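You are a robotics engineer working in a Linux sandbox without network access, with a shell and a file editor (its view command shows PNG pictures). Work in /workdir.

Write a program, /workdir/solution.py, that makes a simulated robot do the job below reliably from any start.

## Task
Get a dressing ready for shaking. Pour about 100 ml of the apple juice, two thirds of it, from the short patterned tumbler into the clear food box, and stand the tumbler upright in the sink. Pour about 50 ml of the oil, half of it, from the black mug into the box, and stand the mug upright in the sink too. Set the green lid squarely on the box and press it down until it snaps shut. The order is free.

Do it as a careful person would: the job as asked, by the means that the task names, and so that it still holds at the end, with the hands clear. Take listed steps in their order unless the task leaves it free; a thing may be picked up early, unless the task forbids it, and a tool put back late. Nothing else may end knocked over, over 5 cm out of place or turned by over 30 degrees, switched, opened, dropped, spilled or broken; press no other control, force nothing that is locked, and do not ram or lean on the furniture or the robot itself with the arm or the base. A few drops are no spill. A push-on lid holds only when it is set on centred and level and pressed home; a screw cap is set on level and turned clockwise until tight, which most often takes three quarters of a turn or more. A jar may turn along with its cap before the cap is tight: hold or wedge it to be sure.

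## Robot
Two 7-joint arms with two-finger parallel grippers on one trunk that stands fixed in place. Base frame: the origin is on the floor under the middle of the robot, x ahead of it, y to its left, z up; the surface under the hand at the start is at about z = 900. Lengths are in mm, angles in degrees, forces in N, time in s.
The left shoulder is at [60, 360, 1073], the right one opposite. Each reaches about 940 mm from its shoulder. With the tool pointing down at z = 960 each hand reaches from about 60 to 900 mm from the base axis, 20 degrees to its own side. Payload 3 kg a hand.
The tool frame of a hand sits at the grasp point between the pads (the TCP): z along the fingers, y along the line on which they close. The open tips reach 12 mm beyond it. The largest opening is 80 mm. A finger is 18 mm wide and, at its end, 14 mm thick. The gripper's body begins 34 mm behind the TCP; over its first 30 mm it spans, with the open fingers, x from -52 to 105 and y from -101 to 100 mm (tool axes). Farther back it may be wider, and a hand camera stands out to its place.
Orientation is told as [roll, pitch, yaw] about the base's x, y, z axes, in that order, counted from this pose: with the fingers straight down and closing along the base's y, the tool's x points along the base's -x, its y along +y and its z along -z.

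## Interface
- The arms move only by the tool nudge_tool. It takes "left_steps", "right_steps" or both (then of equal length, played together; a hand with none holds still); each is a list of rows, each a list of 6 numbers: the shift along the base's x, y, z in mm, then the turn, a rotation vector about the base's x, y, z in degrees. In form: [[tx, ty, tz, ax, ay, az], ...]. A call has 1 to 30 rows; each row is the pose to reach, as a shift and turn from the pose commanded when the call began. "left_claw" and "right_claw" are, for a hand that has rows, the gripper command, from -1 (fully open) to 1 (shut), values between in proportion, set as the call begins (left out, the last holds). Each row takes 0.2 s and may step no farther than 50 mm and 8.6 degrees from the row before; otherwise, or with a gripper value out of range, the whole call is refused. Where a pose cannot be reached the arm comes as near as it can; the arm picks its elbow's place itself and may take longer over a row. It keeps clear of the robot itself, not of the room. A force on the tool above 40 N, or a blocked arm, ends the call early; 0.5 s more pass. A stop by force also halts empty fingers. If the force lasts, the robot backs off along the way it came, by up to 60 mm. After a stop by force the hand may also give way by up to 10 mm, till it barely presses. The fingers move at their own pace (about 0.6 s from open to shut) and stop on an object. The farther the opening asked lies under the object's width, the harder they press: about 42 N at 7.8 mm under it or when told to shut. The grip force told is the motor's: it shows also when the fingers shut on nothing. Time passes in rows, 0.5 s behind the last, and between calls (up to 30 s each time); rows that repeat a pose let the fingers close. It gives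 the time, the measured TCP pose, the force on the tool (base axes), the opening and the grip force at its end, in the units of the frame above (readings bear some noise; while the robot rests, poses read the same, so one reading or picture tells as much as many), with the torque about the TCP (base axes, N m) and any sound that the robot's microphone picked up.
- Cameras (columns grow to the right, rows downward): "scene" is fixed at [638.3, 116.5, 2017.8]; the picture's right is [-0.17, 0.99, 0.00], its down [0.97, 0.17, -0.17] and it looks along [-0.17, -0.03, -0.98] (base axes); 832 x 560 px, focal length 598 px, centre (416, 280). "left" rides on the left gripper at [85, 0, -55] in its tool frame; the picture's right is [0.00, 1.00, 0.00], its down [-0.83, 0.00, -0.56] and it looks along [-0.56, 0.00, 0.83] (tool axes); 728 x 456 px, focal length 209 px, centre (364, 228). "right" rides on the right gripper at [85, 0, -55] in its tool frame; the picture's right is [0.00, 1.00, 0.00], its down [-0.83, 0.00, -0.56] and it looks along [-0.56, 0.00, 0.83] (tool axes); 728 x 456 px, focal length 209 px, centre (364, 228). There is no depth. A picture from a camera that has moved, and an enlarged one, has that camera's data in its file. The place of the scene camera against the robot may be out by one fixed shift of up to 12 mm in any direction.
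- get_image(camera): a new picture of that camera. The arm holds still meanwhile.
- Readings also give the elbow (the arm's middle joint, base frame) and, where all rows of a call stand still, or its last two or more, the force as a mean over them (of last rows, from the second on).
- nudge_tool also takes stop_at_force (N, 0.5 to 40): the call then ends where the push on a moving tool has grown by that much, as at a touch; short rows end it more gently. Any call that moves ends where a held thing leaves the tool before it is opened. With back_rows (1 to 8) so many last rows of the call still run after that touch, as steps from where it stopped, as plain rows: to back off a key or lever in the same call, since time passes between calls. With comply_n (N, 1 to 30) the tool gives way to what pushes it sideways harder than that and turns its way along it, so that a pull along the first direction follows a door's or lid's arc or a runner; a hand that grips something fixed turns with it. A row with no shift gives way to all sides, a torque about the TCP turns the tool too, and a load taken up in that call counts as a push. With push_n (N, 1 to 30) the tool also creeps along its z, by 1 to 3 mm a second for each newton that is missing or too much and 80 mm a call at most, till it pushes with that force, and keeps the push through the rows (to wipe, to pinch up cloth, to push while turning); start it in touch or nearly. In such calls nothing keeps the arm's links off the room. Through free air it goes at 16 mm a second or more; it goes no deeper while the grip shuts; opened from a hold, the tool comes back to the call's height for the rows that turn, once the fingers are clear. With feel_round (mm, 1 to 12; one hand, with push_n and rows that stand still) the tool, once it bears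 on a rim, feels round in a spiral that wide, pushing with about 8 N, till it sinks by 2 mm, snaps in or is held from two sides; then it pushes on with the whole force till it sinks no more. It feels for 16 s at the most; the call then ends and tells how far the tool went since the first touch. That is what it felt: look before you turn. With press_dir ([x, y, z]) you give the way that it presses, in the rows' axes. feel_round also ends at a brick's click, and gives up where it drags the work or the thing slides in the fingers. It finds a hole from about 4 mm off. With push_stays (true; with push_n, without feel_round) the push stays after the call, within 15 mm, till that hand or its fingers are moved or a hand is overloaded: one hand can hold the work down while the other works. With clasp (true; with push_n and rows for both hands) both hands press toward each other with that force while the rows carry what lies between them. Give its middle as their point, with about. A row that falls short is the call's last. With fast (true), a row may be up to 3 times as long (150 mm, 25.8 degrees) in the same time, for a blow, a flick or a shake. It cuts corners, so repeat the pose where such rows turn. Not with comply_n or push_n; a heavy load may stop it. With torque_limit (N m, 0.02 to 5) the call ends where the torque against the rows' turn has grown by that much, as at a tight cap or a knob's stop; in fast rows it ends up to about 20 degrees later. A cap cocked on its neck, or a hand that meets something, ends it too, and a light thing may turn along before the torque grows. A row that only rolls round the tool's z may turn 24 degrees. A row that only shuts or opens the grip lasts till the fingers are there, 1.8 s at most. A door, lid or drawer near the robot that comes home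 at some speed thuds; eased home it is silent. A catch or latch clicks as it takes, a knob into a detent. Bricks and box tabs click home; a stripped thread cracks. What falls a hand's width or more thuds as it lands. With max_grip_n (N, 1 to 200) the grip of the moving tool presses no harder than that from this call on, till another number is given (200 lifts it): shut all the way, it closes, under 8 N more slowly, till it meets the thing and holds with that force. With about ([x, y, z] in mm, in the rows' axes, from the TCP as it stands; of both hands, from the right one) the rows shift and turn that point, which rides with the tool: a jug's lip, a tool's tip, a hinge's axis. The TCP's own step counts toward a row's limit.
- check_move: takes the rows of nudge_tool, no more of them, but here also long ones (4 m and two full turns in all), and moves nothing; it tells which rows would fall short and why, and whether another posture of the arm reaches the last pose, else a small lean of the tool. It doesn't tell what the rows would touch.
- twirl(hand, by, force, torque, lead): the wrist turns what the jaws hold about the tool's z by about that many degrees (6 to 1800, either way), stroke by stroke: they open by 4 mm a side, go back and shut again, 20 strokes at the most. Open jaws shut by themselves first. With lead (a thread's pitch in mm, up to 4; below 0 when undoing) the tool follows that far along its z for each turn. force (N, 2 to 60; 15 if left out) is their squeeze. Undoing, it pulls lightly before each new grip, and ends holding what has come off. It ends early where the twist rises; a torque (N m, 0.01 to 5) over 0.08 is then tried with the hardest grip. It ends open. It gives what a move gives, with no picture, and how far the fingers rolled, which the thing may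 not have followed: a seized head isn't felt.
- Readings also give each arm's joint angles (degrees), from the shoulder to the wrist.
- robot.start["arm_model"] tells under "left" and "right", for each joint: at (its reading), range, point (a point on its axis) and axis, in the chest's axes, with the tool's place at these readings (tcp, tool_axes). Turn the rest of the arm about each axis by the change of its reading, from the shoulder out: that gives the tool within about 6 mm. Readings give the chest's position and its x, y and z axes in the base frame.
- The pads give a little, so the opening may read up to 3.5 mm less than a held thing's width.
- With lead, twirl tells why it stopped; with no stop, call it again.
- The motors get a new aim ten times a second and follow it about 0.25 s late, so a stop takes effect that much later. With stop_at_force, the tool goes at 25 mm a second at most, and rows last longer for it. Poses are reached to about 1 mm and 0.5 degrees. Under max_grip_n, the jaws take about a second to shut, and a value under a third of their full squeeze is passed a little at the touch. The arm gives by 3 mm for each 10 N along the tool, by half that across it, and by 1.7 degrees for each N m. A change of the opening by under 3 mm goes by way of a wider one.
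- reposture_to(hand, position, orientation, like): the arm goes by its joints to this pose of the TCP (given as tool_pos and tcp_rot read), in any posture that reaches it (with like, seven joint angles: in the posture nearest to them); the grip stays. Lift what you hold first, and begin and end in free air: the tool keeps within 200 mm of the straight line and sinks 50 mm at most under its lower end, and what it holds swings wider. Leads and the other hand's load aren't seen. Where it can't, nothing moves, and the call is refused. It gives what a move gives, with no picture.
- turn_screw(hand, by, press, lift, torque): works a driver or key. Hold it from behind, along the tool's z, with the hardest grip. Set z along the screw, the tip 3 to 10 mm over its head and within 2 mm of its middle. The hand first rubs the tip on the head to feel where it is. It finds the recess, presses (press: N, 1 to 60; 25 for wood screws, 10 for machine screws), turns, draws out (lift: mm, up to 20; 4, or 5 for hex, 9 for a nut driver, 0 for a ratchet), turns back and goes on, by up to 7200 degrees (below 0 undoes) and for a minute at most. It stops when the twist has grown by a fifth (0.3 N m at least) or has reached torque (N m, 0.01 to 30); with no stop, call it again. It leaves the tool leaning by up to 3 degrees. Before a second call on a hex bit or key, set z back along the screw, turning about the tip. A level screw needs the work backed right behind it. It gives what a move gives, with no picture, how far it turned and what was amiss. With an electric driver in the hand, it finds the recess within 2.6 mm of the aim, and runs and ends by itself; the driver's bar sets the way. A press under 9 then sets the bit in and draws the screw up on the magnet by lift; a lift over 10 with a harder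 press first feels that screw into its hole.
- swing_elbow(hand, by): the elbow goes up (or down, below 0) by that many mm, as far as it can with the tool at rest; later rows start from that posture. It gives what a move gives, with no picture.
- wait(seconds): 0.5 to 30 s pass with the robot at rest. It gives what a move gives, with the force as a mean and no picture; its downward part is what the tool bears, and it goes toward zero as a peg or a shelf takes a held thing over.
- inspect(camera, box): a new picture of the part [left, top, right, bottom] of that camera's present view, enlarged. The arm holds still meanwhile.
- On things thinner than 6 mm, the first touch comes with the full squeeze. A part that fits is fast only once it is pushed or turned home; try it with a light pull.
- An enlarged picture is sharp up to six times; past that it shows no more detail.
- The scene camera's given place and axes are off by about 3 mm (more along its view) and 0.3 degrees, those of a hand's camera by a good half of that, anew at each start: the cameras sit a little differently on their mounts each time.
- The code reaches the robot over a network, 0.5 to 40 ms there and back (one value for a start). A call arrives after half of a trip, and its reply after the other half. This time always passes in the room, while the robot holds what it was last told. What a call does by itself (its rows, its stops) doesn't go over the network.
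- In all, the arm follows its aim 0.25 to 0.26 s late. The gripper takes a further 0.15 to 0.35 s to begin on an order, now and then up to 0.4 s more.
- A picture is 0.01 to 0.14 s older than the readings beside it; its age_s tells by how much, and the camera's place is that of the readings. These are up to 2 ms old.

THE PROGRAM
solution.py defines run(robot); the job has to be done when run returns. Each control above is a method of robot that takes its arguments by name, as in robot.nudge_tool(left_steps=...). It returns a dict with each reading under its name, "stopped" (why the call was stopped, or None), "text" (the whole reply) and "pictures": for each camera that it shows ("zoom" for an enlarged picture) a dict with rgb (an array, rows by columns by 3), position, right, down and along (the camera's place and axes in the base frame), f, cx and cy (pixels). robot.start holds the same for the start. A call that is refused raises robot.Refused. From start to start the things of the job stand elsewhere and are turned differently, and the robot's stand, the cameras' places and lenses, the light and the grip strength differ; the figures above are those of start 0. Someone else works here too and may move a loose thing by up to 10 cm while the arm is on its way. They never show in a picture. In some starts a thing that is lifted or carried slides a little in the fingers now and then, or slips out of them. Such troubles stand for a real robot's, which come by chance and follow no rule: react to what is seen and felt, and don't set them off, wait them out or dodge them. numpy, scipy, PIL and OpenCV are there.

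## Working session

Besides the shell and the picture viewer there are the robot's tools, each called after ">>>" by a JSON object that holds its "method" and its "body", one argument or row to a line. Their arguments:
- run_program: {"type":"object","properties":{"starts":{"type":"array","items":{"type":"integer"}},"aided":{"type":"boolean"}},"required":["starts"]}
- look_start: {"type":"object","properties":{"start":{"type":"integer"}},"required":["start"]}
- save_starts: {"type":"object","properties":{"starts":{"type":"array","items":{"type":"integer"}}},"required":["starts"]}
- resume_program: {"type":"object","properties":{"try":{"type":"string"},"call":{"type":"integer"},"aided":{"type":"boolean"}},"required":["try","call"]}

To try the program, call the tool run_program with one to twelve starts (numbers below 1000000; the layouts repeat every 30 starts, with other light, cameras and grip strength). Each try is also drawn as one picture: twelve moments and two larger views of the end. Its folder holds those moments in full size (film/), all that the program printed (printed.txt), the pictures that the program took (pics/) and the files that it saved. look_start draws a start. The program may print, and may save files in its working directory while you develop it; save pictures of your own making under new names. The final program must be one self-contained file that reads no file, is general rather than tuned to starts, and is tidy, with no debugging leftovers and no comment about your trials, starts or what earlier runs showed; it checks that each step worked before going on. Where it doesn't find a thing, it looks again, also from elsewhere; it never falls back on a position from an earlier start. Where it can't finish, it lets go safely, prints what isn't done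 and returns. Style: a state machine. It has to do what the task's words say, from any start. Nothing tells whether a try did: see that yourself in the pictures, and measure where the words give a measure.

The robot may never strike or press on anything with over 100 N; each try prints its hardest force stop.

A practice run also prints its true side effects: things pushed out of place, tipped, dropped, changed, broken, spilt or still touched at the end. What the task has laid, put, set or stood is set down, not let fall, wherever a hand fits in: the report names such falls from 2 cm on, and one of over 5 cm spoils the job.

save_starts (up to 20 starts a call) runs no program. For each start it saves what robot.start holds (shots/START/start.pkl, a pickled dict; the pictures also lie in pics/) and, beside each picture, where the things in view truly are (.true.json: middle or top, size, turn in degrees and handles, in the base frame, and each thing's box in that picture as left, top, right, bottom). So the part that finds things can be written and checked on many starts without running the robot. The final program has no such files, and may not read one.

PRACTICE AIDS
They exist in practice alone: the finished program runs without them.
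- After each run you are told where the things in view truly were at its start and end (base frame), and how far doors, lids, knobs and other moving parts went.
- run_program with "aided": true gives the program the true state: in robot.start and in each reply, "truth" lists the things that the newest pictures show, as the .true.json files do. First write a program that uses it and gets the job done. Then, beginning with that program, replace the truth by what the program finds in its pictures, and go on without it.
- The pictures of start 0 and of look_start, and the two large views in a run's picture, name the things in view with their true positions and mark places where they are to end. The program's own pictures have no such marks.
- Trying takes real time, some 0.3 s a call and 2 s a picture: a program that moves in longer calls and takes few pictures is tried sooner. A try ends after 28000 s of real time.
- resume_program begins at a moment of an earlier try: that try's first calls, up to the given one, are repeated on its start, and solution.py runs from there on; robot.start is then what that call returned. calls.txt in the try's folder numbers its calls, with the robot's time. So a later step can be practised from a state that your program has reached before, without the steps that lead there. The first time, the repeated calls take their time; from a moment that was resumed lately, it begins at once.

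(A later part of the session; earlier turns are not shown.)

View /tmp/m.png

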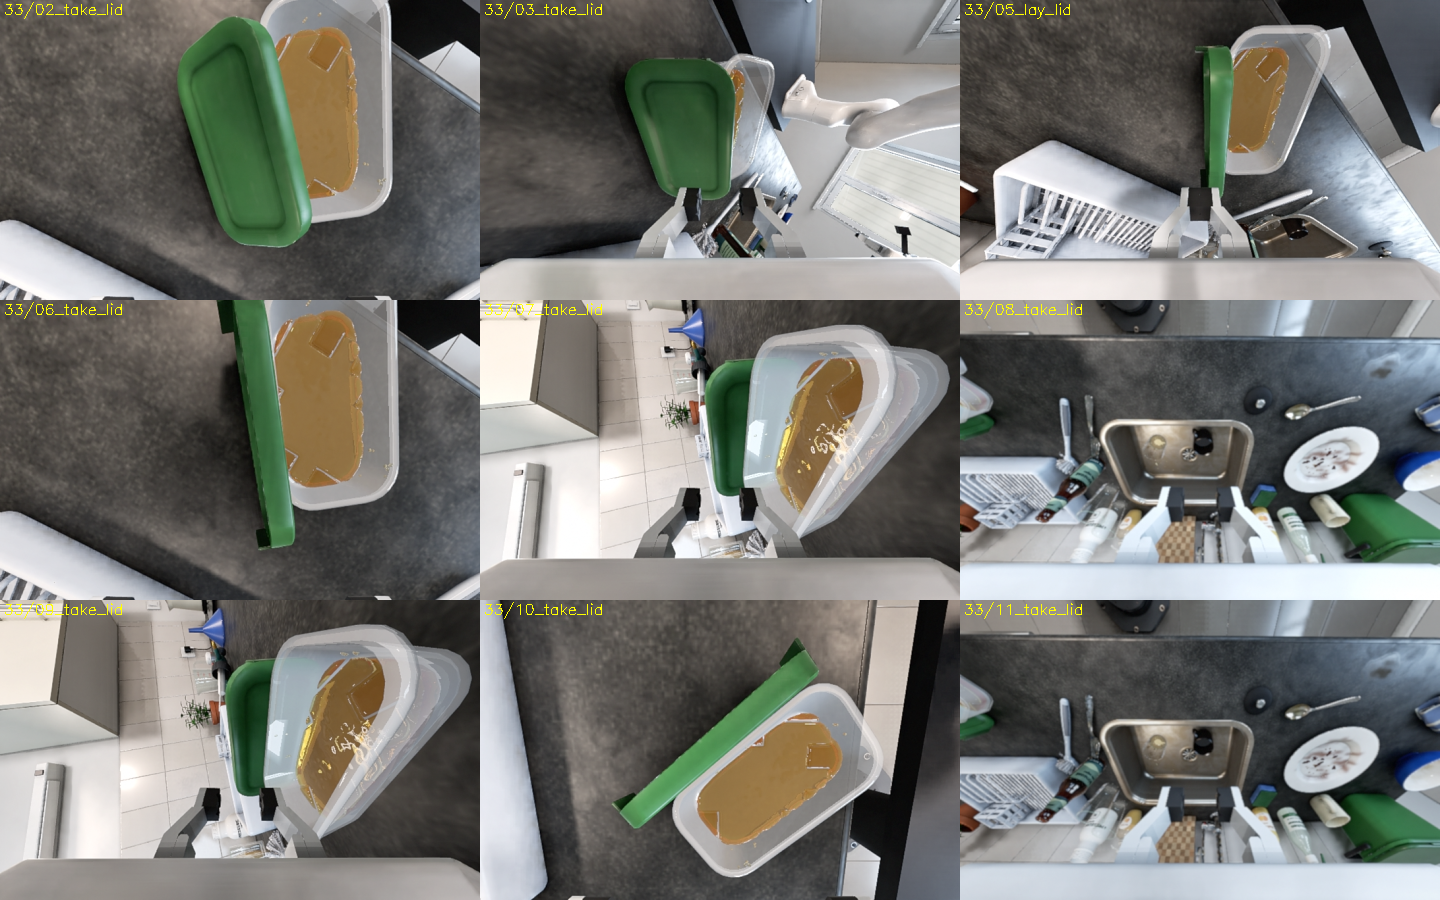

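```bash
cd /workdir; cat build.sh; wc -l src/*.py; cat src/a_geom.py
```

```text
#!/bin/bash
# build.sh MODE : dev build;  build.sh final : strips the dev lines
cd /workdir/src
if [ "$1" = final ]; then cat a_geom.py b_vision.py c_plan.py d_job.py | grep -v '# DEV$' > ../solution.py
else (cat a_geom.py b_vision.py c_plan.py; echo "MODE='$1'"; cat dbg.py d_job.py) > ../solution.py; fi
python -m py_compile ../solution.py && (python -m pyflakes ../solution.py 2>/dev/null; wc -l ../solution.py)
  172 src/a_geom.py
  219 src/b_vision.py
  603 src/c_plan.py
  512 src/d_job.py
   68 src/dbg.py
   89 src/x_aided1.py
   93 src/x_aided2.py
   88 src/x_aided3.py
 1844 total
"""Pour juice and oil into the food box, stand both cups in the sink and snap the lid on.

The left hand pinches each cup by its rim and pours by weight; the right hand sets the lid.
Everything is found with the hand cameras. Lengths are in mm, angles in degrees, forces in N.
"""
from dataclasses import dataclass

import cv2
import numpy as np
from scipy.ndimage import gaussian_filter1d
from scipy.optimize import least_squares
from scipy.spatial.transform import Rotation

COUNTER = 900.0
SINK_FLOOR = COUNTER - 150.0
BOX_TOP = COUNTER + 61.0
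LID_ON_COUNTER = COUNTER + 12.7  # heights of the lid's middle
LID_ON_RIM = BOX_TOP + 8.5
GRAMS_PER_N = 1000 / 9.81
FINGERS_DOWN = np.diag([-1.0, 1.0, -1.0])
CAMERA = np.array([85.0, 0.0, -55.0])  # in the tool frame
UP = np.array([0.0, 0.0, 1.0])


@dataclass(frozen=True)
class Cup:
    name: str
    liquid: str
    radius: float  # at the rim
    height: float
    taper: float  # lean of the wall
    depth: float  # of the pinch under the rim
    density: float  # g per ml
    dose: float  # ml to pour
    tilt: float  # at which about that much has run out
    ml_per_degree: float
    weighing: float  # seconds
    sink_side: int  # the half of the sink that it goes to


TUMBLER = Cup("tumbler", "juice", 41.0, 93.0, 5.0, 23.0, 1.04, 100.0, 70.0, 4.6, 15.0, -1)
MUG = Cup("mug", "oil", 40.0, 82.0, 0.0, 29.0, 0.92, 50.0, 71.0, 3.9, 30.0, 1)


class Trouble(Exception):
    """A step did not work."""


# ---------------------------------------------------------------------------------- geometry
# A pose is [x, y, z, yaw, lean x, lean y]: fingers down, leaned about a level axis, then yawed.

def wrap(angle, period=360.0):
    return (angle + period / 2) % period - period / 2


def heading(angle):
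    return np.array([np.cos(np.radians(angle)), np.sin(np.radians(angle)), 0.0])


def bearing(vector):
    return np.degrees(np.arctan2(vector[1], vector[0]))


def distance(first, second):
    return float(np.linalg.norm(np.subtract(first[:2], second[:2])))


def turn(rotation_vector):
    return Rotation.from_rotvec(np.radians(rotation_vector)).as_matrix()


def turn_between(start, end):
    return np.degrees(Rotation.from_matrix(end @ np.swapaxes(start, -1, -2)).as_rotvec())


def axes_of(poses):
    poses = np.asarray(poses, float)
    flat = poses.reshape(-1, 6)
    lean = np.c_[flat[:, 4:], np.zeros(len(flat))]
    axes = turn(flat[:, 3:4] * UP) @ turn(lean) @ FINGERS_DOWN
    return axes.reshape(poses.shape[:-1] + (3, 3))


def pose_of(position, axes, near_yaw):
    rotation = axes @ FINGERS_DOWN
    yaw = bearing((rotation[0, 0] + rotation[1, 1], rotation[1, 0] - rotation[0, 1]))
    lean = turn_between(np.eye(3), turn(-yaw * UP) @ rotation)
    return np.r_[position, near_yaw + wrap(yaw - near_yaw), lean[:2]]


def at_height(pose, z):
    return np.r_[pose[:2], z, pose[3:]]


def shifted(pose, shift):
    return np.r_[pose[:3] + shift, pose[3:]]


def drawn_back(pose, way):
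    return shifted(pose, -way * axes_of(pose)[:, 2])


def outline(length, width, corner, count=48):
    """Evenly spaced points and outward normals of a rounded rectangle with these half sizes."""
    angles = np.radians(np.concatenate([np.linspace(a, a + 90, 16) for a in range(0, 361, 90)])[:65])
    normals = np.c_[np.cos(angles), np.sin(angles)]
    quadrants = np.repeat([(1, 1), (-1, 1), (-1, -1), (1, -1), (1, 1)], 16, 0)[:65]
    points = quadrants * [length - corner, width - corner] + corner * normals
    way = np.r_[0, np.cumsum(np.linalg.norm(np.diff(points, axis=0), axis=1))]
    stops = (np.arange(count) + 0.5) / count * way[-1]
    return [np.stack([np.interp(stops, way, column) for column in curve.T], 1) for curve in (points, normals)]


def circle(radius, count=32):
    return outline(radius, radius, radius, count)


def beads(curve, z, radius):
    """Spheres [x, y, z, radius] along a level curve."""
    return np.c_[curve[0], np.tile([z, radius], (len(curve[0]), 1))]


@dataclass
class Place:
    """Where a thing stands: its middle and its turn (long side, or handle)."""
    xy: np.ndarray
    yaw: float = 0.0

    def point(self, along=0.0, across=0.0, z=0.0):
        return np.r_[self.xy, z] + along * heading(self.yaw) + across * heading(self.yaw + 90)

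    def frame(self, z):
        return Frame(self.point(z=z), turn(self.yaw * UP))

    def gap(self, points, half, corner):
        """Level distance of points from a rounded rectangle standing here; below 0 inside."""
        offset = points[..., :2] - self.xy
        a = np.abs(offset @ heading(self.yaw)[:2]) - half[0] + corner
        b = np.abs(offset @ heading(self.yaw + 90)[:2]) - half[1] + corner
        return np.hypot(np.maximum(a, 0), np.maximum(b, 0)) + np.minimum(np.maximum(a, b), 0) - corner


@dataclass
class Frame:
    """A position and axes in space; a @ b is b, given in a, seen from outside a."""
    origin: np.ndarray
    axes: np.ndarray

    @classmethod
    def of(cls, pose):
        return cls(pose[:3], axes_of(pose))

    def __matmul__(self, other):
        return Frame(self.origin + self.axes @ other.origin, self.axes @ other.axes)

    def turned(self, rotation_vector):
        return Frame(self.origin, self.axes @ turn(rotation_vector))

    def inverse(self):
        return Frame(-self.origin @ self.axes, self.axes.T)

    def points(self, local):
        return self.origin + np.asarray(local, float) @ self.axes.T

    @property
    def place(self):
        return Place(self.origin[:2], bearing(self.axes[:, 0]))

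    @property
    def tilt(self):
        return np.degrees(np.arccos(min(self.axes[2, 2], 1.0)))
```

```bash
cd /workdir; cat src/c_plan.py
```

```text
# ---------------------------------------------------------------------------------- planning

# What each kind of thing fills: (shift along, half length, half width, corner radius, height).
SOLIDS = {
    "tumbler": [(0, 42, 42, 42, 94)],
    "mug": [(0, 41, 41, 41, 83), (55, 20, 8, 5, 78)],
    "box": [(0, 81, 45, 26, 61)],
    "lid": [(0, 88, 50, 30, 27)],
    "bottle": [(0, 30, 30, 30, 115), (0, 25, 25, 25, 134), (0, 19, 19, 19, 160), (0, 15, 15, 15, 208)],
    "glass": [(0, 43, 43, 43, 130)],
    "drainer": [(0, 170, 145, 20, 78)],
    "sink": [(185, 100, 200, 10, 380), (350, 120, 1200, 10, 400)],  # its tap, and the things along the wall
}

# The robot's own shoulders and mast: (x, y, radius, top).
COLUMNS = {"left": (60, 360, 90, 1200), "right": (60, -360, 90, 1200), "mast": (0, 0, 50, 2000)}

# Spheres [x, y, z, radius] that cover the gripper and wrist, in the tool frame.
HAND_SPHERES = np.array(
    [(0, y, z, 21) for y in np.linspace(-82, 82, 9) for z in (-54, -82)]
    + [(0, y, -105, 32) for y in (-60, -30, 0, 30, 60)]
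    + [(0, y, z, 11) for y in (-20, 20) for z in (2, -22)]
    + [(-36, 0, -62, 20), (91, 8, -66, 20), (91, -8, -66, 20), (58, 0, -86, 15)]
    + [(0, 0, z, 46) for z in (-140, -175, -210, -245)], float)


class Room:
    """The things found so far, and how near a set of spheres comes to them."""

    def __init__(self):
        self.places = {}

    def clearance(self, spheres, ignore=()):
        """ignore names what is meant to be touched; the counter then only counts as a little lower."""
        points, z = spheres[..., :3], spheres[..., 2]
        nearest = z - COUNTER + (15 if "counter" in ignore else 0)
        if "sink" in self.places:
            inside = np.maximum(-self.places["sink"].gap(points, (165, 205), 50), 0)
            nearest = np.where(inside > 0, np.hypot(inside, np.maximum(nearest, 0)), nearest)
        for place, half, corner, top in self.solids(ignore):
            side, above = place.gap(points, half, corner), z - top
            outside = np.hypot(np.maximum(side, 0), np.maximum(above, 0))
            nearest = np.minimum(nearest, outside + np.minimum(np.maximum(side, above), 0))
        return (nearest - spheres[..., 3]).min(-1)

    def solids(self, ignore):
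        for name, (x, y, radius, top) in COLUMNS.items():
            if name not in ignore:
                yield Place(np.array([x, y])), (radius, radius), radius, top
        for name, place in self.places.items():
            if name not in ignore:
                foot = COUNTER if name == "sink" else self.foot(place)
                for along, length, width, corner, height in SOLIDS[name.split()[0]]:
                    yield Place(place.point(along)[:2], place.yaw), (length, width), corner, foot + height

    def foot(self, place):
        """The height of what a thing at this place stands on."""
        sunk = "sink" in self.places and self.places["sink"].gap(place.xy, (165, 205), 50) < 0
        return SINK_FLOOR if sunk else COUNTER

    def on_open_counter(self, place):
        return all(self.places[name].gap(place.xy, half, 50) > 0
                   for name, half in (("sink", (190, 230)), ("drainer", (160, 135))) if name in self.places)


class Kinematics:
    """Predicts the postures that an arm takes along paths, for many paths at once."""

    def __init__(self, model, chest):
        self.rest = np.radians(model["at"])
        self.limits = np.radians(model["range"])
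        self.points = np.array(model["point"]) + chest
        self.axes = np.array(model["axis"]) / np.linalg.norm(model["axis"], axis=1)[:, None]
        self.tcp = np.array(model["tcp"]) + chest
        self.tool = np.array(model["tool_axes"]).T
        self.cross = np.array([np.cross(np.eye(3), axis) for axis in self.axes])

    def forward(self, joints):
        change = (joints - self.rest)[..., None, None]
        steps = np.eye(3) + np.sin(change) * self.cross + (1 - np.cos(change)) * (self.cross @ self.cross)
        rotation, shift = np.tile(np.eye(3), (len(joints), 1, 1)), 0.0
        points, axes = [], []
        for k in range(7):
            points.append(rotation @ self.points[k] + shift)
            axes.append(rotation @ self.axes[k])
            rotation = rotation @ steps[:, k]
            shift = points[k] - rotation @ self.points[k]
        return rotation @ self.tcp + shift, rotation @ self.tool, np.stack(points, 1), np.stack(axes, 1)

    def step(self, joints, position, tool_axes):
        """The least joint motion to a pose: new joints, their ease in degrees, forearm spheres."""
        for _ in range(3):
            tcp, tool, points, axes = self.forward(joints)
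            jacobian = np.concatenate([np.cross(axes, tcp[:, None] - points) / 1000, axes], 2)
            error = np.c_[(position - tcp) / 1000, np.radians(turn_between(tool, tool_axes))]
            square = jacobian.transpose(0, 2, 1) @ jacobian
            move = jacobian @ np.linalg.solve(square + 1e-4 * np.eye(6), error[..., None])
            joints = joints + np.clip(move[..., 0], -0.4, 0.4)
        to_limit = np.degrees(np.minimum(joints - self.limits[:, 0], self.limits[:, 1] - joints)).min(1)
        to_singular = 400 * np.sqrt(np.maximum(np.linalg.eigvalsh(square)[:, 0], 0)) - 8
        ease = np.minimum(to_limit, to_singular) - 1000 * np.linalg.norm(error, axis=1)
        wrist, side = points[:, 5], axes[:, 5]
        inward = -np.sign(self.points[0, 1]) * side
        centres = [wrist + (points[:, 3] - wrist) * part for part in (0, 0.3, 0.6, 1)]
        centres += [wrist + 65 * inward, wrist + 55 * inward - 100 * axes[:, 4] * np.sign(
            np.sum(axes[:, 4] * (wrist - points[:, 3]), 1))[:, None]]
        centres = np.stack(centres, 1)
        return joints, ease, np.concatenate([centres, np.full(centres.shape[:2] + (1,), 60.0)], 2)


def rate_paths(arm, room, paths, load=None, ignore=(), joints=None, steps=8):
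    """Clearance and ease of each leg of each path (a list of poses), and the joints at its end.

    load holds spheres in the tool frame for what the hand carries, one set for each path.
    """
    paths = np.asarray(paths, float)
    count = len(paths)
    body = np.tile(HAND_SPHERES, (count, 1, 1))
    if load is not None:
        body = np.concatenate([body, np.broadcast_to(load, (count,) + np.shape(load)[-2:])], 1)
    joints = np.broadcast_to(arm.joints if joints is None else joints, (count, 7))
    clearance, ease = np.full((2, count, paths.shape[1] - 1), np.inf)
    for leg in range(paths.shape[1] - 1):
        for part in np.arange(1, steps + 1) / steps:
            poses = paths[:, leg] + part * (paths[:, leg + 1] - paths[:, leg])
            axes = axes_of(poses)
            joints, easy, forearm = arm.kinematics.step(joints, poses[:, :3], axes)
            spheres = body.copy()
            spheres[..., :3] = body[..., :3] @ axes.transpose(0, 2, 1) + poses[:, None, :3]
            clear = room.clearance(np.concatenate([spheres, forearm], 1), (*ignore, arm.name))
            clearance[:, leg] = np.minimum(clearance[:, leg], clear)
            ease[:, leg] = np.minimum(ease[:, leg], easy)
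    return clearance, ease, joints


def merit(clearance, ease, wanted=25.0):
    """About 0 for a roomy path that is easy to follow; below -3 where it touches or jams."""
    tight = np.maximum(1 - clearance / wanted, 0) ** 2
    hard = np.maximum(1 - ease / 25.0, 0) ** 2
    return -3 * (tight.max(-1) + hard.max(-1)) - 0.2 * (tight.mean(-1) + hard.mean(-1))


def passable(clearance, ease):
    """Whether a route can be taken. Its first leg leads straight up from where the hand already is."""
    return clearance[1:].min() > 2 and ease[1:].min() > -3


def routes(start, end, lift=0.0):
    """Ways from one pose to another: up, across (straight or bowed toward the robot) and down."""
    ways = []
    for z in (1025, 1065, 1110, 1160, 1215):
        first, last = at_height(start, max(z, start[2] + lift)), at_height(end, max(z, end[2]))
        for bow in (0, 110):
            middle = shifted((first + last) / 2, (-bow, 0, 0))
            ways.append([start, first, middle, last, end])
    return np.array(ways)


def length_of(paths):
    legs = np.diff(paths, axis=-2)
    return (np.linalg.norm(legs[..., :3], axis=-1) + 2 * np.linalg.norm(legs[..., 3:], axis=-1)).sum(-1)


@dataclass
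class Hold:
    """A pinch on a cup's rim, told for the upright cup from the middle of the rim."""
    cup: Cup
    side: float  # bearing of the pinch
    tcp: np.ndarray
    axes: np.ndarray
    handle: float

    @classmethod
    def pinch(cls, cup, place, side, sense, lean):
        out = heading(side)
        closing = sense * out
        axes = np.c_[np.cross(closing, -UP), closing, -UP]
        axes = turn(np.cross(UP, out) * cup.taper) @ axes @ turn([0, lean, 0])
        depth = min(cup.depth, 29 - 0.35 * lean)  # a leaning gripper comes nearer to the rim
        wall = cup.radius - 2 - depth * np.tan(np.radians(cup.taper))
        return cls(cup, side, wall * out - depth * UP, axes, place.yaw)

    def spheres(self):
        cup = self.cup
        foot = cup.radius - cup.height * np.tan(np.radians(cup.taper))
        spheres = [beads(circle(foot - 6, 12), 6 - cup.height, 6), beads(circle(cup.radius - 8, 12), -8, 9),
                   [(0, 0, -cup.height / 2, cup.radius - 2)]]
        if cup is MUG:
            spheres.append([np.r_[heading(self.handle) * 60 - z * UP, 15] for z in (22, 52)])
        spheres = np.vstack(spheres)
        spheres[:, :3] = (spheres[:, :3] - self.tcp) @ self.axes
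        return spheres

    def standing(self, arm, xy, foot, spin=0.0):
        """The pose of the tool when the cup stands at xy."""
        rotation = turn(spin * UP)
        return arm.pose_for(np.r_[xy, foot + self.cup.height] + rotation @ self.tcp, rotation @ self.axes)

    def righted(self, pose):
        """The pose turned so that the cup is upright."""
        spin = pose_of(pose[:3], axes_of(pose) @ self.axes.T @ FINGERS_DOWN, 0)[3]
        return pose_of(pose[:3], turn(spin * UP) @ self.axes, pose[3])

    def viewing(self, arm, xy, z, spin):
        """A pose at height z, with the cup upright, from which the camera sees a box at xy beside the cup."""
        axes = turn(spin * UP) @ self.axes
        camera, sight = axes @ CAMERA, axes @ [-0.12, 0.2 * np.sign(self.tcp @ self.axes[:, 1]), 1]
        way = (BOX_TOP - z - camera[2]) / sight[2]
        return arm.pose_for(np.r_[xy, BOX_TOP] - camera - way * sight, axes)


@dataclass
class Pour:
    """Tipping a held cup along the box, so that all that runs down its wall lands in the box too."""
    hold: Hold
    box: Place
    toward: float  # bearing of the stream
    lip_aside: float  # of the lip from the point opposite the pinch

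    READY, STEEPEST = 25.0, 78.0

    @property
    def spin(self):
        return self.toward - (self.hold.side + 180 + self.lip_aside)

    def poses(self, arm, tilts):
        cup, toward = self.hold.cup, heading(self.toward)
        from_lip = turn(self.spin * UP) @ self.hold.tcp - cup.radius * toward
        poses = []
        for tilt in (self.READY, *tilts):
            tip = turn(np.cross(UP, toward) * tilt)
            height = BOX_TOP + 26 + cup.height * np.cos(np.radians(min(tilt + cup.taper, 76)))
            position = self.box.point(z=height) + 28 * toward + tip @ from_lip
            axes = tip @ turn(self.spin * UP) @ self.hold.axes
            poses.append(pose_of(position, axes, poses[-1][3]) if poses else arm.pose_for(position, axes))
        return np.array(poses[1:])


def pour_options(hold, box):
    options = []
    for toward in box.yaw + np.array([0, 180, -18, 18, 162, 198]):
        for aside in (-45, 45):
            if hold.cup is not MUG or abs(wrap(hold.side + 180 + aside - hold.handle)) >= 70:
                options.append(Pour(hold, box, toward, aside))
    return options


def pour_cost(pour, failed=()):
    """Tipping askew to the box counts against a pour, and more so a like one having failed."""
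    alike = [other for other in failed
             if other.lip_aside == pour.lip_aside and abs(wrap(other.toward - pour.toward)) < 30]
    return abs(wrap(pour.toward - pour.box.yaw, 180)) / 60 + 1.5 * len(alike)


def plan_pinch(arm, room, cup):
    """The pinch that is clear of the neighbours and lets the arm pour afterwards."""
    place, box = room.places[cup.name], room.places["box"]
    sides = place.yaw + np.array([-110, -90, -70, -55, 55, 70, 90, 110]) if cup is MUG else np.arange(0, 360, 5)
    holds = [Hold.pinch(cup, place, side, sense, lean)
             for side in sides for sense in (-1, 1) for lean in (0, 9, 17)]
    grips = np.array([hold.standing(arm, place.xy, room.foot(place)) for hold in holds])
    paths = [[at_height(arm.pose, 1150), at_height(grip, 1150), grip] for grip in grips]
    clearance, ease, joints = rate_paths(arm, room, paths, ignore=[cup.name], steps=12)
    scores = merit(clearance[:, 1:], ease[:, 1:], 18.0) - 0.002 * np.abs(grips[:, 5])
    scores -= [0.15 * (cup.depth + hold.tcp[2]) for hold in holds]  # a deep pinch holds best
    best = [k for k in np.argsort(-scores) if clearance[k, 1:].min() > 1 and ease[k, 1:].min() > 0][:16]
    if not best:
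        raise Trouble(f"no room to take the {cup.name}")
    cases = [(k, pour) for k in best for pour in pour_options(holds[k], box)]
    paths = []
    for k, pour in cases:
        tipping = pour.poses(arm, (Pour.READY, 50, Pour.STEEPEST))
        paths.append([grips[k], at_height(grips[k], 1120), at_height(tipping[0], 1120), *tipping])
    index = [k for k, _ in cases]
    clearance, ease, _ = rate_paths(arm, room, paths, np.array([holds[k].spheres() for k in index]),
                                    [cup.name], joints[index])
    totals = 1.5 * scores[index] + merit(clearance[:, 2:], ease[:, 2:], 18.0)
    totals -= [pour_cost(pour) for _, pour in cases]
    choice = index[np.argmax(totals)]
    log("pinch", cup.name, holds[choice].side, grips[choice], scores[choice], scores.max(), totals.max())  # DEV
    return holds[choice]


def plan_pour(arm, room, hold, failed):
    """The best way to tip the held cup over the box, and the route there."""
    cases, paths = [], []
    for pour in pour_options(hold, room.places["box"]):
        tipping = pour.poses(arm, (Pour.READY, 50, Pour.STEEPEST))
        for route in routes(arm.pose, tipping[0]):
            cases.append(pour)
            paths.append([*route, *tipping[1:]])
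    paths = np.array(paths)
    clearance, ease, _ = rate_paths(arm, room, paths, hold.spheres(), [hold.cup.name], steps=10)
    clearance[:, 3:] += 15  # the cup is meant to come near the box
    scores = merit(clearance[:, 1:], ease, 35.0) - length_of(paths) / 4000
    scores -= [pour_cost(pour, failed) for pour in cases]
    k = np.argmax(scores)
    log("pour", cases[k].toward, cases[k].lip_aside, scores[k], clearance[k], ease[k], paths[k, 2])  # DEV
    if not passable(clearance[k], ease[k]):
        raise Trouble("no way to tip the cup over the box")
    return cases[k], paths[k, 1:5]


def plan_set_down(arm, room, hold):
    """A spot in the front of the sink, off the drain and with room for the hand, and the route there."""
    sink = room.places["sink"]
    spots, paths = [], []
    for along, across in ((-65, 85), (-75, 65), (-50, 105)):
        spot = sink.point(along, across * hold.cup.sink_side)[:2]
        for spin in range(0, 360, 20):
            end = hold.standing(arm, spot, SINK_FLOOR, spin)
            above = at_height(end, COUNTER + hold.cup.height + 40)
            for route in routes(arm.pose, above, lift=25):
                spots.append(Place(spot, hold.handle + spin))
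                paths.append([*route, end])
    paths = np.array(paths)
    clearance, ease, _ = rate_paths(arm, room, paths, hold.spheres(), [hold.cup.name])
    scores = merit(clearance[:, 1:], ease, 35.0) - length_of(paths) / 4000
    k = np.argmax(scores)
    log("set", spots[k], scores[k], clearance[k], ease[k], paths[k, 2], paths[k, -1])  # DEV
    if not passable(clearance[k], ease[k]):
        raise Trouble("no way into the sink")
    return spots[k], paths[k, 1:]


def lid_spheres(held):
    local = beads(outline(78, 40, 21, 16), 0, 12)
    return np.c_[held.points(local[:, :3]), local[:, 3]]


@dataclass
class LidPinch:
    """A pinch on the raised border of one of the lid's long sides.

    The lid's x points to its tab, and a box's yaw to the end that the tab is to lie on.
    """
    side: int
    sense: int

    PRESS = 2.5  # how far the fingers go on after the touch

    @property
    def held(self):
        """The lid's frame in the tool's frame, once the fingers have shut."""
        axes = FINGERS_DOWN @ turn(90 * (1 - self.sense) * UP)
        return Frame(np.array([0, -43.3 * self.side * self.sense, 17.7]), axes)

    def spheres(self):
        return lid_spheres(self.held)

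    def taking(self, arm, lid):
        """The pose at which the inner finger meets the lid."""
        tool = lid @ Frame(np.array([0, 43.0 * self.side, 16.7]), turn([-4 * self.side, 0, 0]) @ self.held.axes.T)
        return arm.pose_for(tool.origin, tool.axes)

    def viewing(self, arm, box):
        """A pose from which the camera sees the box beside the held lid."""
        position = box.point(25 * self.sense, -68 * self.side, BOX_TOP + 85)
        return arm.pose_for(position, turn(box.yaw * UP) @ self.held.axes.T)

    def laying(self, arm, box, held):
        """The pose that lays the lid on the rim a little off, its skirt outside at the near corner."""
        tool = Place(box.point(5.3, 4.0 * self.side)[:2], box.yaw).frame(LID_ON_RIM) @ held.inverse()
        return arm.pose_for(tool.origin, tool.axes)


LID_PINCHES = [LidPinch(side, sense) for side in (1, -1) for sense in (1, -1)]


@dataclass
class Turnover:
    """Righting a lid that lies upside down.

    The right hand offers it by the skirt; the left one pinches a corner top and bottom, and rolls it over.
    """
    pinch: LidPinch
    end: int  # of the lid, at which the offered corner lies
    passed: bool = False  # to the left hand

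    PRESS = 0.5
    OUT, SLOPE = 100.0, 20.0  # bearing of the offered corner, and by how much it points up
    MEETING = np.array([430.0, -230.0, 1085.0, OUT - 90, SLOPE - 90, 0.0])  # the left hand's pose on it

    @property
    def side(self):
        """The side of the right tool's y to which the lid stands out."""
        return -self.pinch.side * self.pinch.sense

    @property
    def held(self):
        """The lid's frame in the right tool's frame."""
        return Frame(np.array([0, 47.3 * self.side, 10.0]), np.eye(3))

    def spheres(self):
        return lid_spheres(self.held)

    def taking(self, arm, lid):
        return self.pinch.taking(arm, lid @ Frame(6.5 * UP, turn([180, 0, 0])))

    def offering(self, arm):
        tip = turn(self.SLOPE * heading(self.OUT - 90))
        axes = tip @ turn((self.OUT - (90 - 35 * self.end) * self.side) * UP) @ FINGERS_DOWN
        bend = self.held.points([-55.6 * self.end, 18.8 * self.side, 0])
        return arm.pose_for(self.MEETING[:3] - 21 * tip @ heading(self.OUT) - axes @ bend, axes)

    def in_left_hand(self, right):
        """The lid's frame in the left tool's frame."""
        return Frame.of(self.MEETING).inverse() @ Frame.of(self.offering(right)) @ self.held

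    def laying(self, arm, xy):
        """Poses of the left hand at which the righted lid slopes down to the counter near xy."""
        return [arm.pose_for(np.r_[xy + shift, COUNTER + 89] - 55 * heading(toward),
                             axes_of([0, 0, 0, toward - 90, 56, 0]))
                for toward in range(-150, -29, 20) for shift in ((0, 0), (40, 0), (0, -60), (-60, 0))]


def nudge_poses(arm, box, end, side, near_yaw):
    """Where shut fingers begin and end a push on that corner of the lid, toward the middle."""
    diagonal = box.yaw + bearing((end, side))
    corner = box.point(76.2 * end, 40.2 * side, BOX_TOP + 7)
    poses = [arm.pose_for(corner, turn(yaw * UP) @ FINGERS_DOWN) for yaw in (diagonal, diagonal + 180)]
    pose = min(poses, key=lambda pose: abs(pose[3] - near_yaw))
    return shifted(pose, 22 * heading(diagonal)), shifted(pose, -4 * heading(diagonal))


def unsteadiness(touches, lid, box):
    """A lid that rests on the box bears a touch best on the side toward the box's middle."""
    raised = lid is not None and lid.origin[2] > COUNTER + 25
    return np.linalg.norm(touches[:, :2] - box.xy, axis=1) / 40 if raised else 0.0


def plan_lid(arm, room, pinches, lid=None):
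    """The pinch (on the lying lid, if one is given) and the way round that leave the hand most room."""
    box = room.places["box"]
    cases = [(pinch, Place(box.xy, box.yaw + more)) for pinch in pinches for more in (0, 180)]
    paths = []
    for pinch, end in cases:
        start = pinch.taking(arm, lid) if lid else arm.pose
        laying = pinch.laying(arm, end, pinch.held)
        nudging = nudge_poses(arm, end, 1, pinch.side, laying[3])[0]
        high = [at_height(pose, BOX_TOP + 85) for pose in (start, laying, nudging)]
        paths.append([arm.pose, high[0], start, high[0], pinch.viewing(arm, end), high[1], laying, high[2], nudging])
    paths = np.array(paths)
    clearance, ease, _ = rate_paths(arm, room, paths, ignore=["lid", "box", "counter"])
    clearance[:, :3] = rate_paths(arm, room, paths[:, :4], ignore=["lid", "counter"])[0]
    scores = merit(clearance, ease, 30.0) - length_of(paths) / 4000 - unsteadiness(paths[:, 2], lid, box)
    log("lidplan", scores, cases[np.argmax(scores)], clearance[np.argmax(scores)], ease[np.argmax(scores)])  # DEV
    return cases[np.argmax(scores)]


def plan_turnover(arm, room, lid):
    """The pinch on the skirt from which the way to the left hand is shortest."""
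    cases = [Turnover(pinch, end) for pinch in LID_PINCHES for end in (1, -1)]
    paths = []
    for turnover in cases:
        start = turnover.taking(arm, lid)
        paths.append([arm.pose, at_height(start, 1025), start, at_height(start, 1025), turnover.offering(arm)])
    paths = np.array(paths)
    clearance, ease, _ = rate_paths(arm, room, paths, ignore=["lid", "counter"])
    scores = merit(clearance[:, 1:], ease[:, 1:], 15.0) - length_of(paths[:, 3:]) / 300
    scores -= unsteadiness(paths[:, 2], lid, room.places["box"])
    log("turnplan", scores, cases[np.argmax(scores)], paths[np.argmax(scores), 2:])  # DEV
    return cases[np.argmax(scores)]


# ------------------------------------------------------------------------------------ motion

UNDER_CAMERA = [182, 60, 546, 288]  # the part of the picture to enlarge when looking straight down


class Arm:
    """One arm: keeps track of its commanded pose and moves it smoothly."""

    def __init__(self, robot, name):
        self.robot, self.name = robot, name
        self.kinematics = Kinematics(robot.start["arm_model"][name], np.array(robot.start["chest position"]))
        self.side = 1 if name == "left" else -1
        self.reply = robot.start
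        self.heard_snap = False
        self.pose = self.measured()

    def read(self, key):
        return np.array(self.reply[f"{self.name}_{key}"], float)

    @property
    def joints(self):
        return np.radians(self.read("joint angles"))

    @property
    def width(self):
        return float(self.read("grip_width"))

    def pose_for(self, position, axes):
        """The pose, with its yaw wound so that the last joint stays in its range."""
        return pose_of(position, axes, bearing(position - self.kinematics.points[0]) - 45 * self.side)

    def measured(self, near_yaw=None):
        axes = Rotation.from_euler("xyz", self.read("tcp_rot"), degrees=True).as_matrix() @ FINGERS_DOWN
        if near_yaw is None:
            return self.pose_for(self.read("tool_pos"), axes)
        return pose_of(self.read("tool_pos"), axes, near_yaw)

    def play(self, poses, opening=None, **options):
        """Runs poses as rows. Returns why the robot stopped early, or None."""
        for first in range(0, len(poses), 30):
            chunk = np.array(poses[first:first + 30])
            rows = np.c_[chunk[:, :3] - self.pose[:3], turn_between(axes_of(self.pose), axes_of(chunk))]
            arguments = {f"{self.name}_steps": rows.tolist(), **options}
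            if opening is not None:
                arguments[f"{self.name}_claw"] = 1 - opening / 40
            self.reply = self.robot.nudge_tool(**arguments)
            self.heard_snap |= "snap" in self.reply["text"]
            self.pose = chunk[-1]
            reached = self.measured(self.pose[3])
            astray = np.linalg.norm(reached[:3] - self.pose[:3]) > 6 or np.abs(reached - self.pose)[3:].max() > 3
            stopped = self.reply["stopped"]
            if not stopped and (astray or "out of reach" in self.reply["text"]):
                stopped = "fell short"
            note(self, stopped)  # DEV
            if stopped:
                self.pose = reached
                return stopped
        return None

    def rows_to(self, goals, speed, spin):
        """Rows through the goals, setting off and arriving gently. Speeds are per second."""
        keys = np.vstack([self.pose, goals])
        legs = np.diff(keys, axis=0)
        times = np.maximum(np.linalg.norm(legs[:, :3], axis=1) / speed,
                           (np.abs(legs[:, 3]) + np.linalg.norm(legs[:, 4:], axis=1)) / spin)
        clock = np.r_[0, np.cumsum(times + 1e-6)]
        count = int(np.ceil(clock[-1] / 0.2)) + 2
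        pace = np.minimum(np.minimum(np.arange(1, count + 1), np.arange(count, 0, -1)) / 3, 1)
        moments = np.cumsum(pace) / pace.sum() * clock[-1]
        return np.stack([np.interp(moments, clock, column) for column in keys.T], 1)

    def move(self, goals, speed=230.0, spin=40.0, opening=None):
        rows = self.rows_to(goals, speed, spin)
        calls = int(np.ceil(len(rows) / 26))
        for stage in np.array_split(rows, calls):
            stopped = self.play(rows if calls == 1 else self.rows_to(stage, speed, spin), opening)
            if stopped:
                raise Trouble(f"the {self.name} hand stopped on its way: {stopped}")

    def feel(self, goal, force, speed=25.0):
        """Goes slowly toward the goal. Returns whether it touched something on the way."""
        stopped = self.play(self.rows_to([goal], speed, 10.0), stop_at_force=force)
        if stopped and "force" not in stopped:
            raise Trouble(f"the {self.name} hand stopped on its way: {stopped}")
        return stopped is not None

    def grip(self, opening):
        self.play([self.pose] * 5, opening)

    def weigh(self, seconds):
        """The grams that the hand bears."""
        self.reply = self.robot.wait(seconds=seconds)
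        return -self.read("mean force")[2] * GRAMS_PER_N

    def rise(self, z):
        """Goes straight up to that height, or as far as the arm reaches."""
        self.play(self.rows_to([at_height(self.pose, max(z, self.pose[2]))], 100.0, 10.0))

    def reach(self, room, goals, load=None, ignore=(), then=None, short=0.0, low=False, **options):
        """Moves by the roomiest route to the handiest of the goals, if there is one. Returns whether.

        then is a pose that is to follow; short is how far above the goal to stop; low favours low routes.
        """
        ways = np.concatenate([routes(self.pose, goal) for goal in goals])
        clearance, ease, _ = rate_paths(self, room, ways, load, ignore)
        lengths = length_of(ways) + (16 * ways[:, 1, 2] if low else 0)
        if then is not None:
            lengths += 3 * length_of(np.stack(np.broadcast_arrays(ways[:, -1], then), 1))
        best = np.argmax(merit(clearance[:, 1:], ease, 30.0) - lengths / 4000)
        log("travel", ways[best, -1], clearance[best], ease[best], ways[best, 1, 2])  # DEV
        if not passable(clearance[best], ease[best]):
            return False
        self.move([*ways[best, 1:-1], shifted(ways[best, -1], short * UP)], **options)
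        return True

    def travel(self, room, goal, load=None, ignore=(), **options):
        if not self.reach(room, [goal], load, ignore, **options):
            raise Trouble(f"no clear way for the {self.name} hand")

    def unwind(self, position):
        """Goes by the joints to that spot, fingers down, in the posture that the arm began in."""
        self.reply = self.robot.reposture_to(hand=self.name, position=position, orientation=[0, 0, 0],
                                             like=list(self.robot.start[f"{self.name}_joint angles"]))
        self.pose = self.measured()

    def camera_over(self, point):
        """Poses at which the camera stands at the point and looks nearly straight down."""
        turns = [axes_of([0, 0, 0, yaw, 0, 20]) for yaw in range(0, 360, 30)]
        return [self.pose_for(point - axes @ CAMERA, axes) for axes in turns]

    def picture(self, zoomed=False):
        if zoomed:
            reply = self.robot.inspect(camera=self.name, box=UNDER_CAMERA)
        else:
            reply = self.robot.get_image(camera=self.name)
        keep(self, reply)  # DEV
        return View(reply["pictures"]["zoom" if zoomed else self.name])
```

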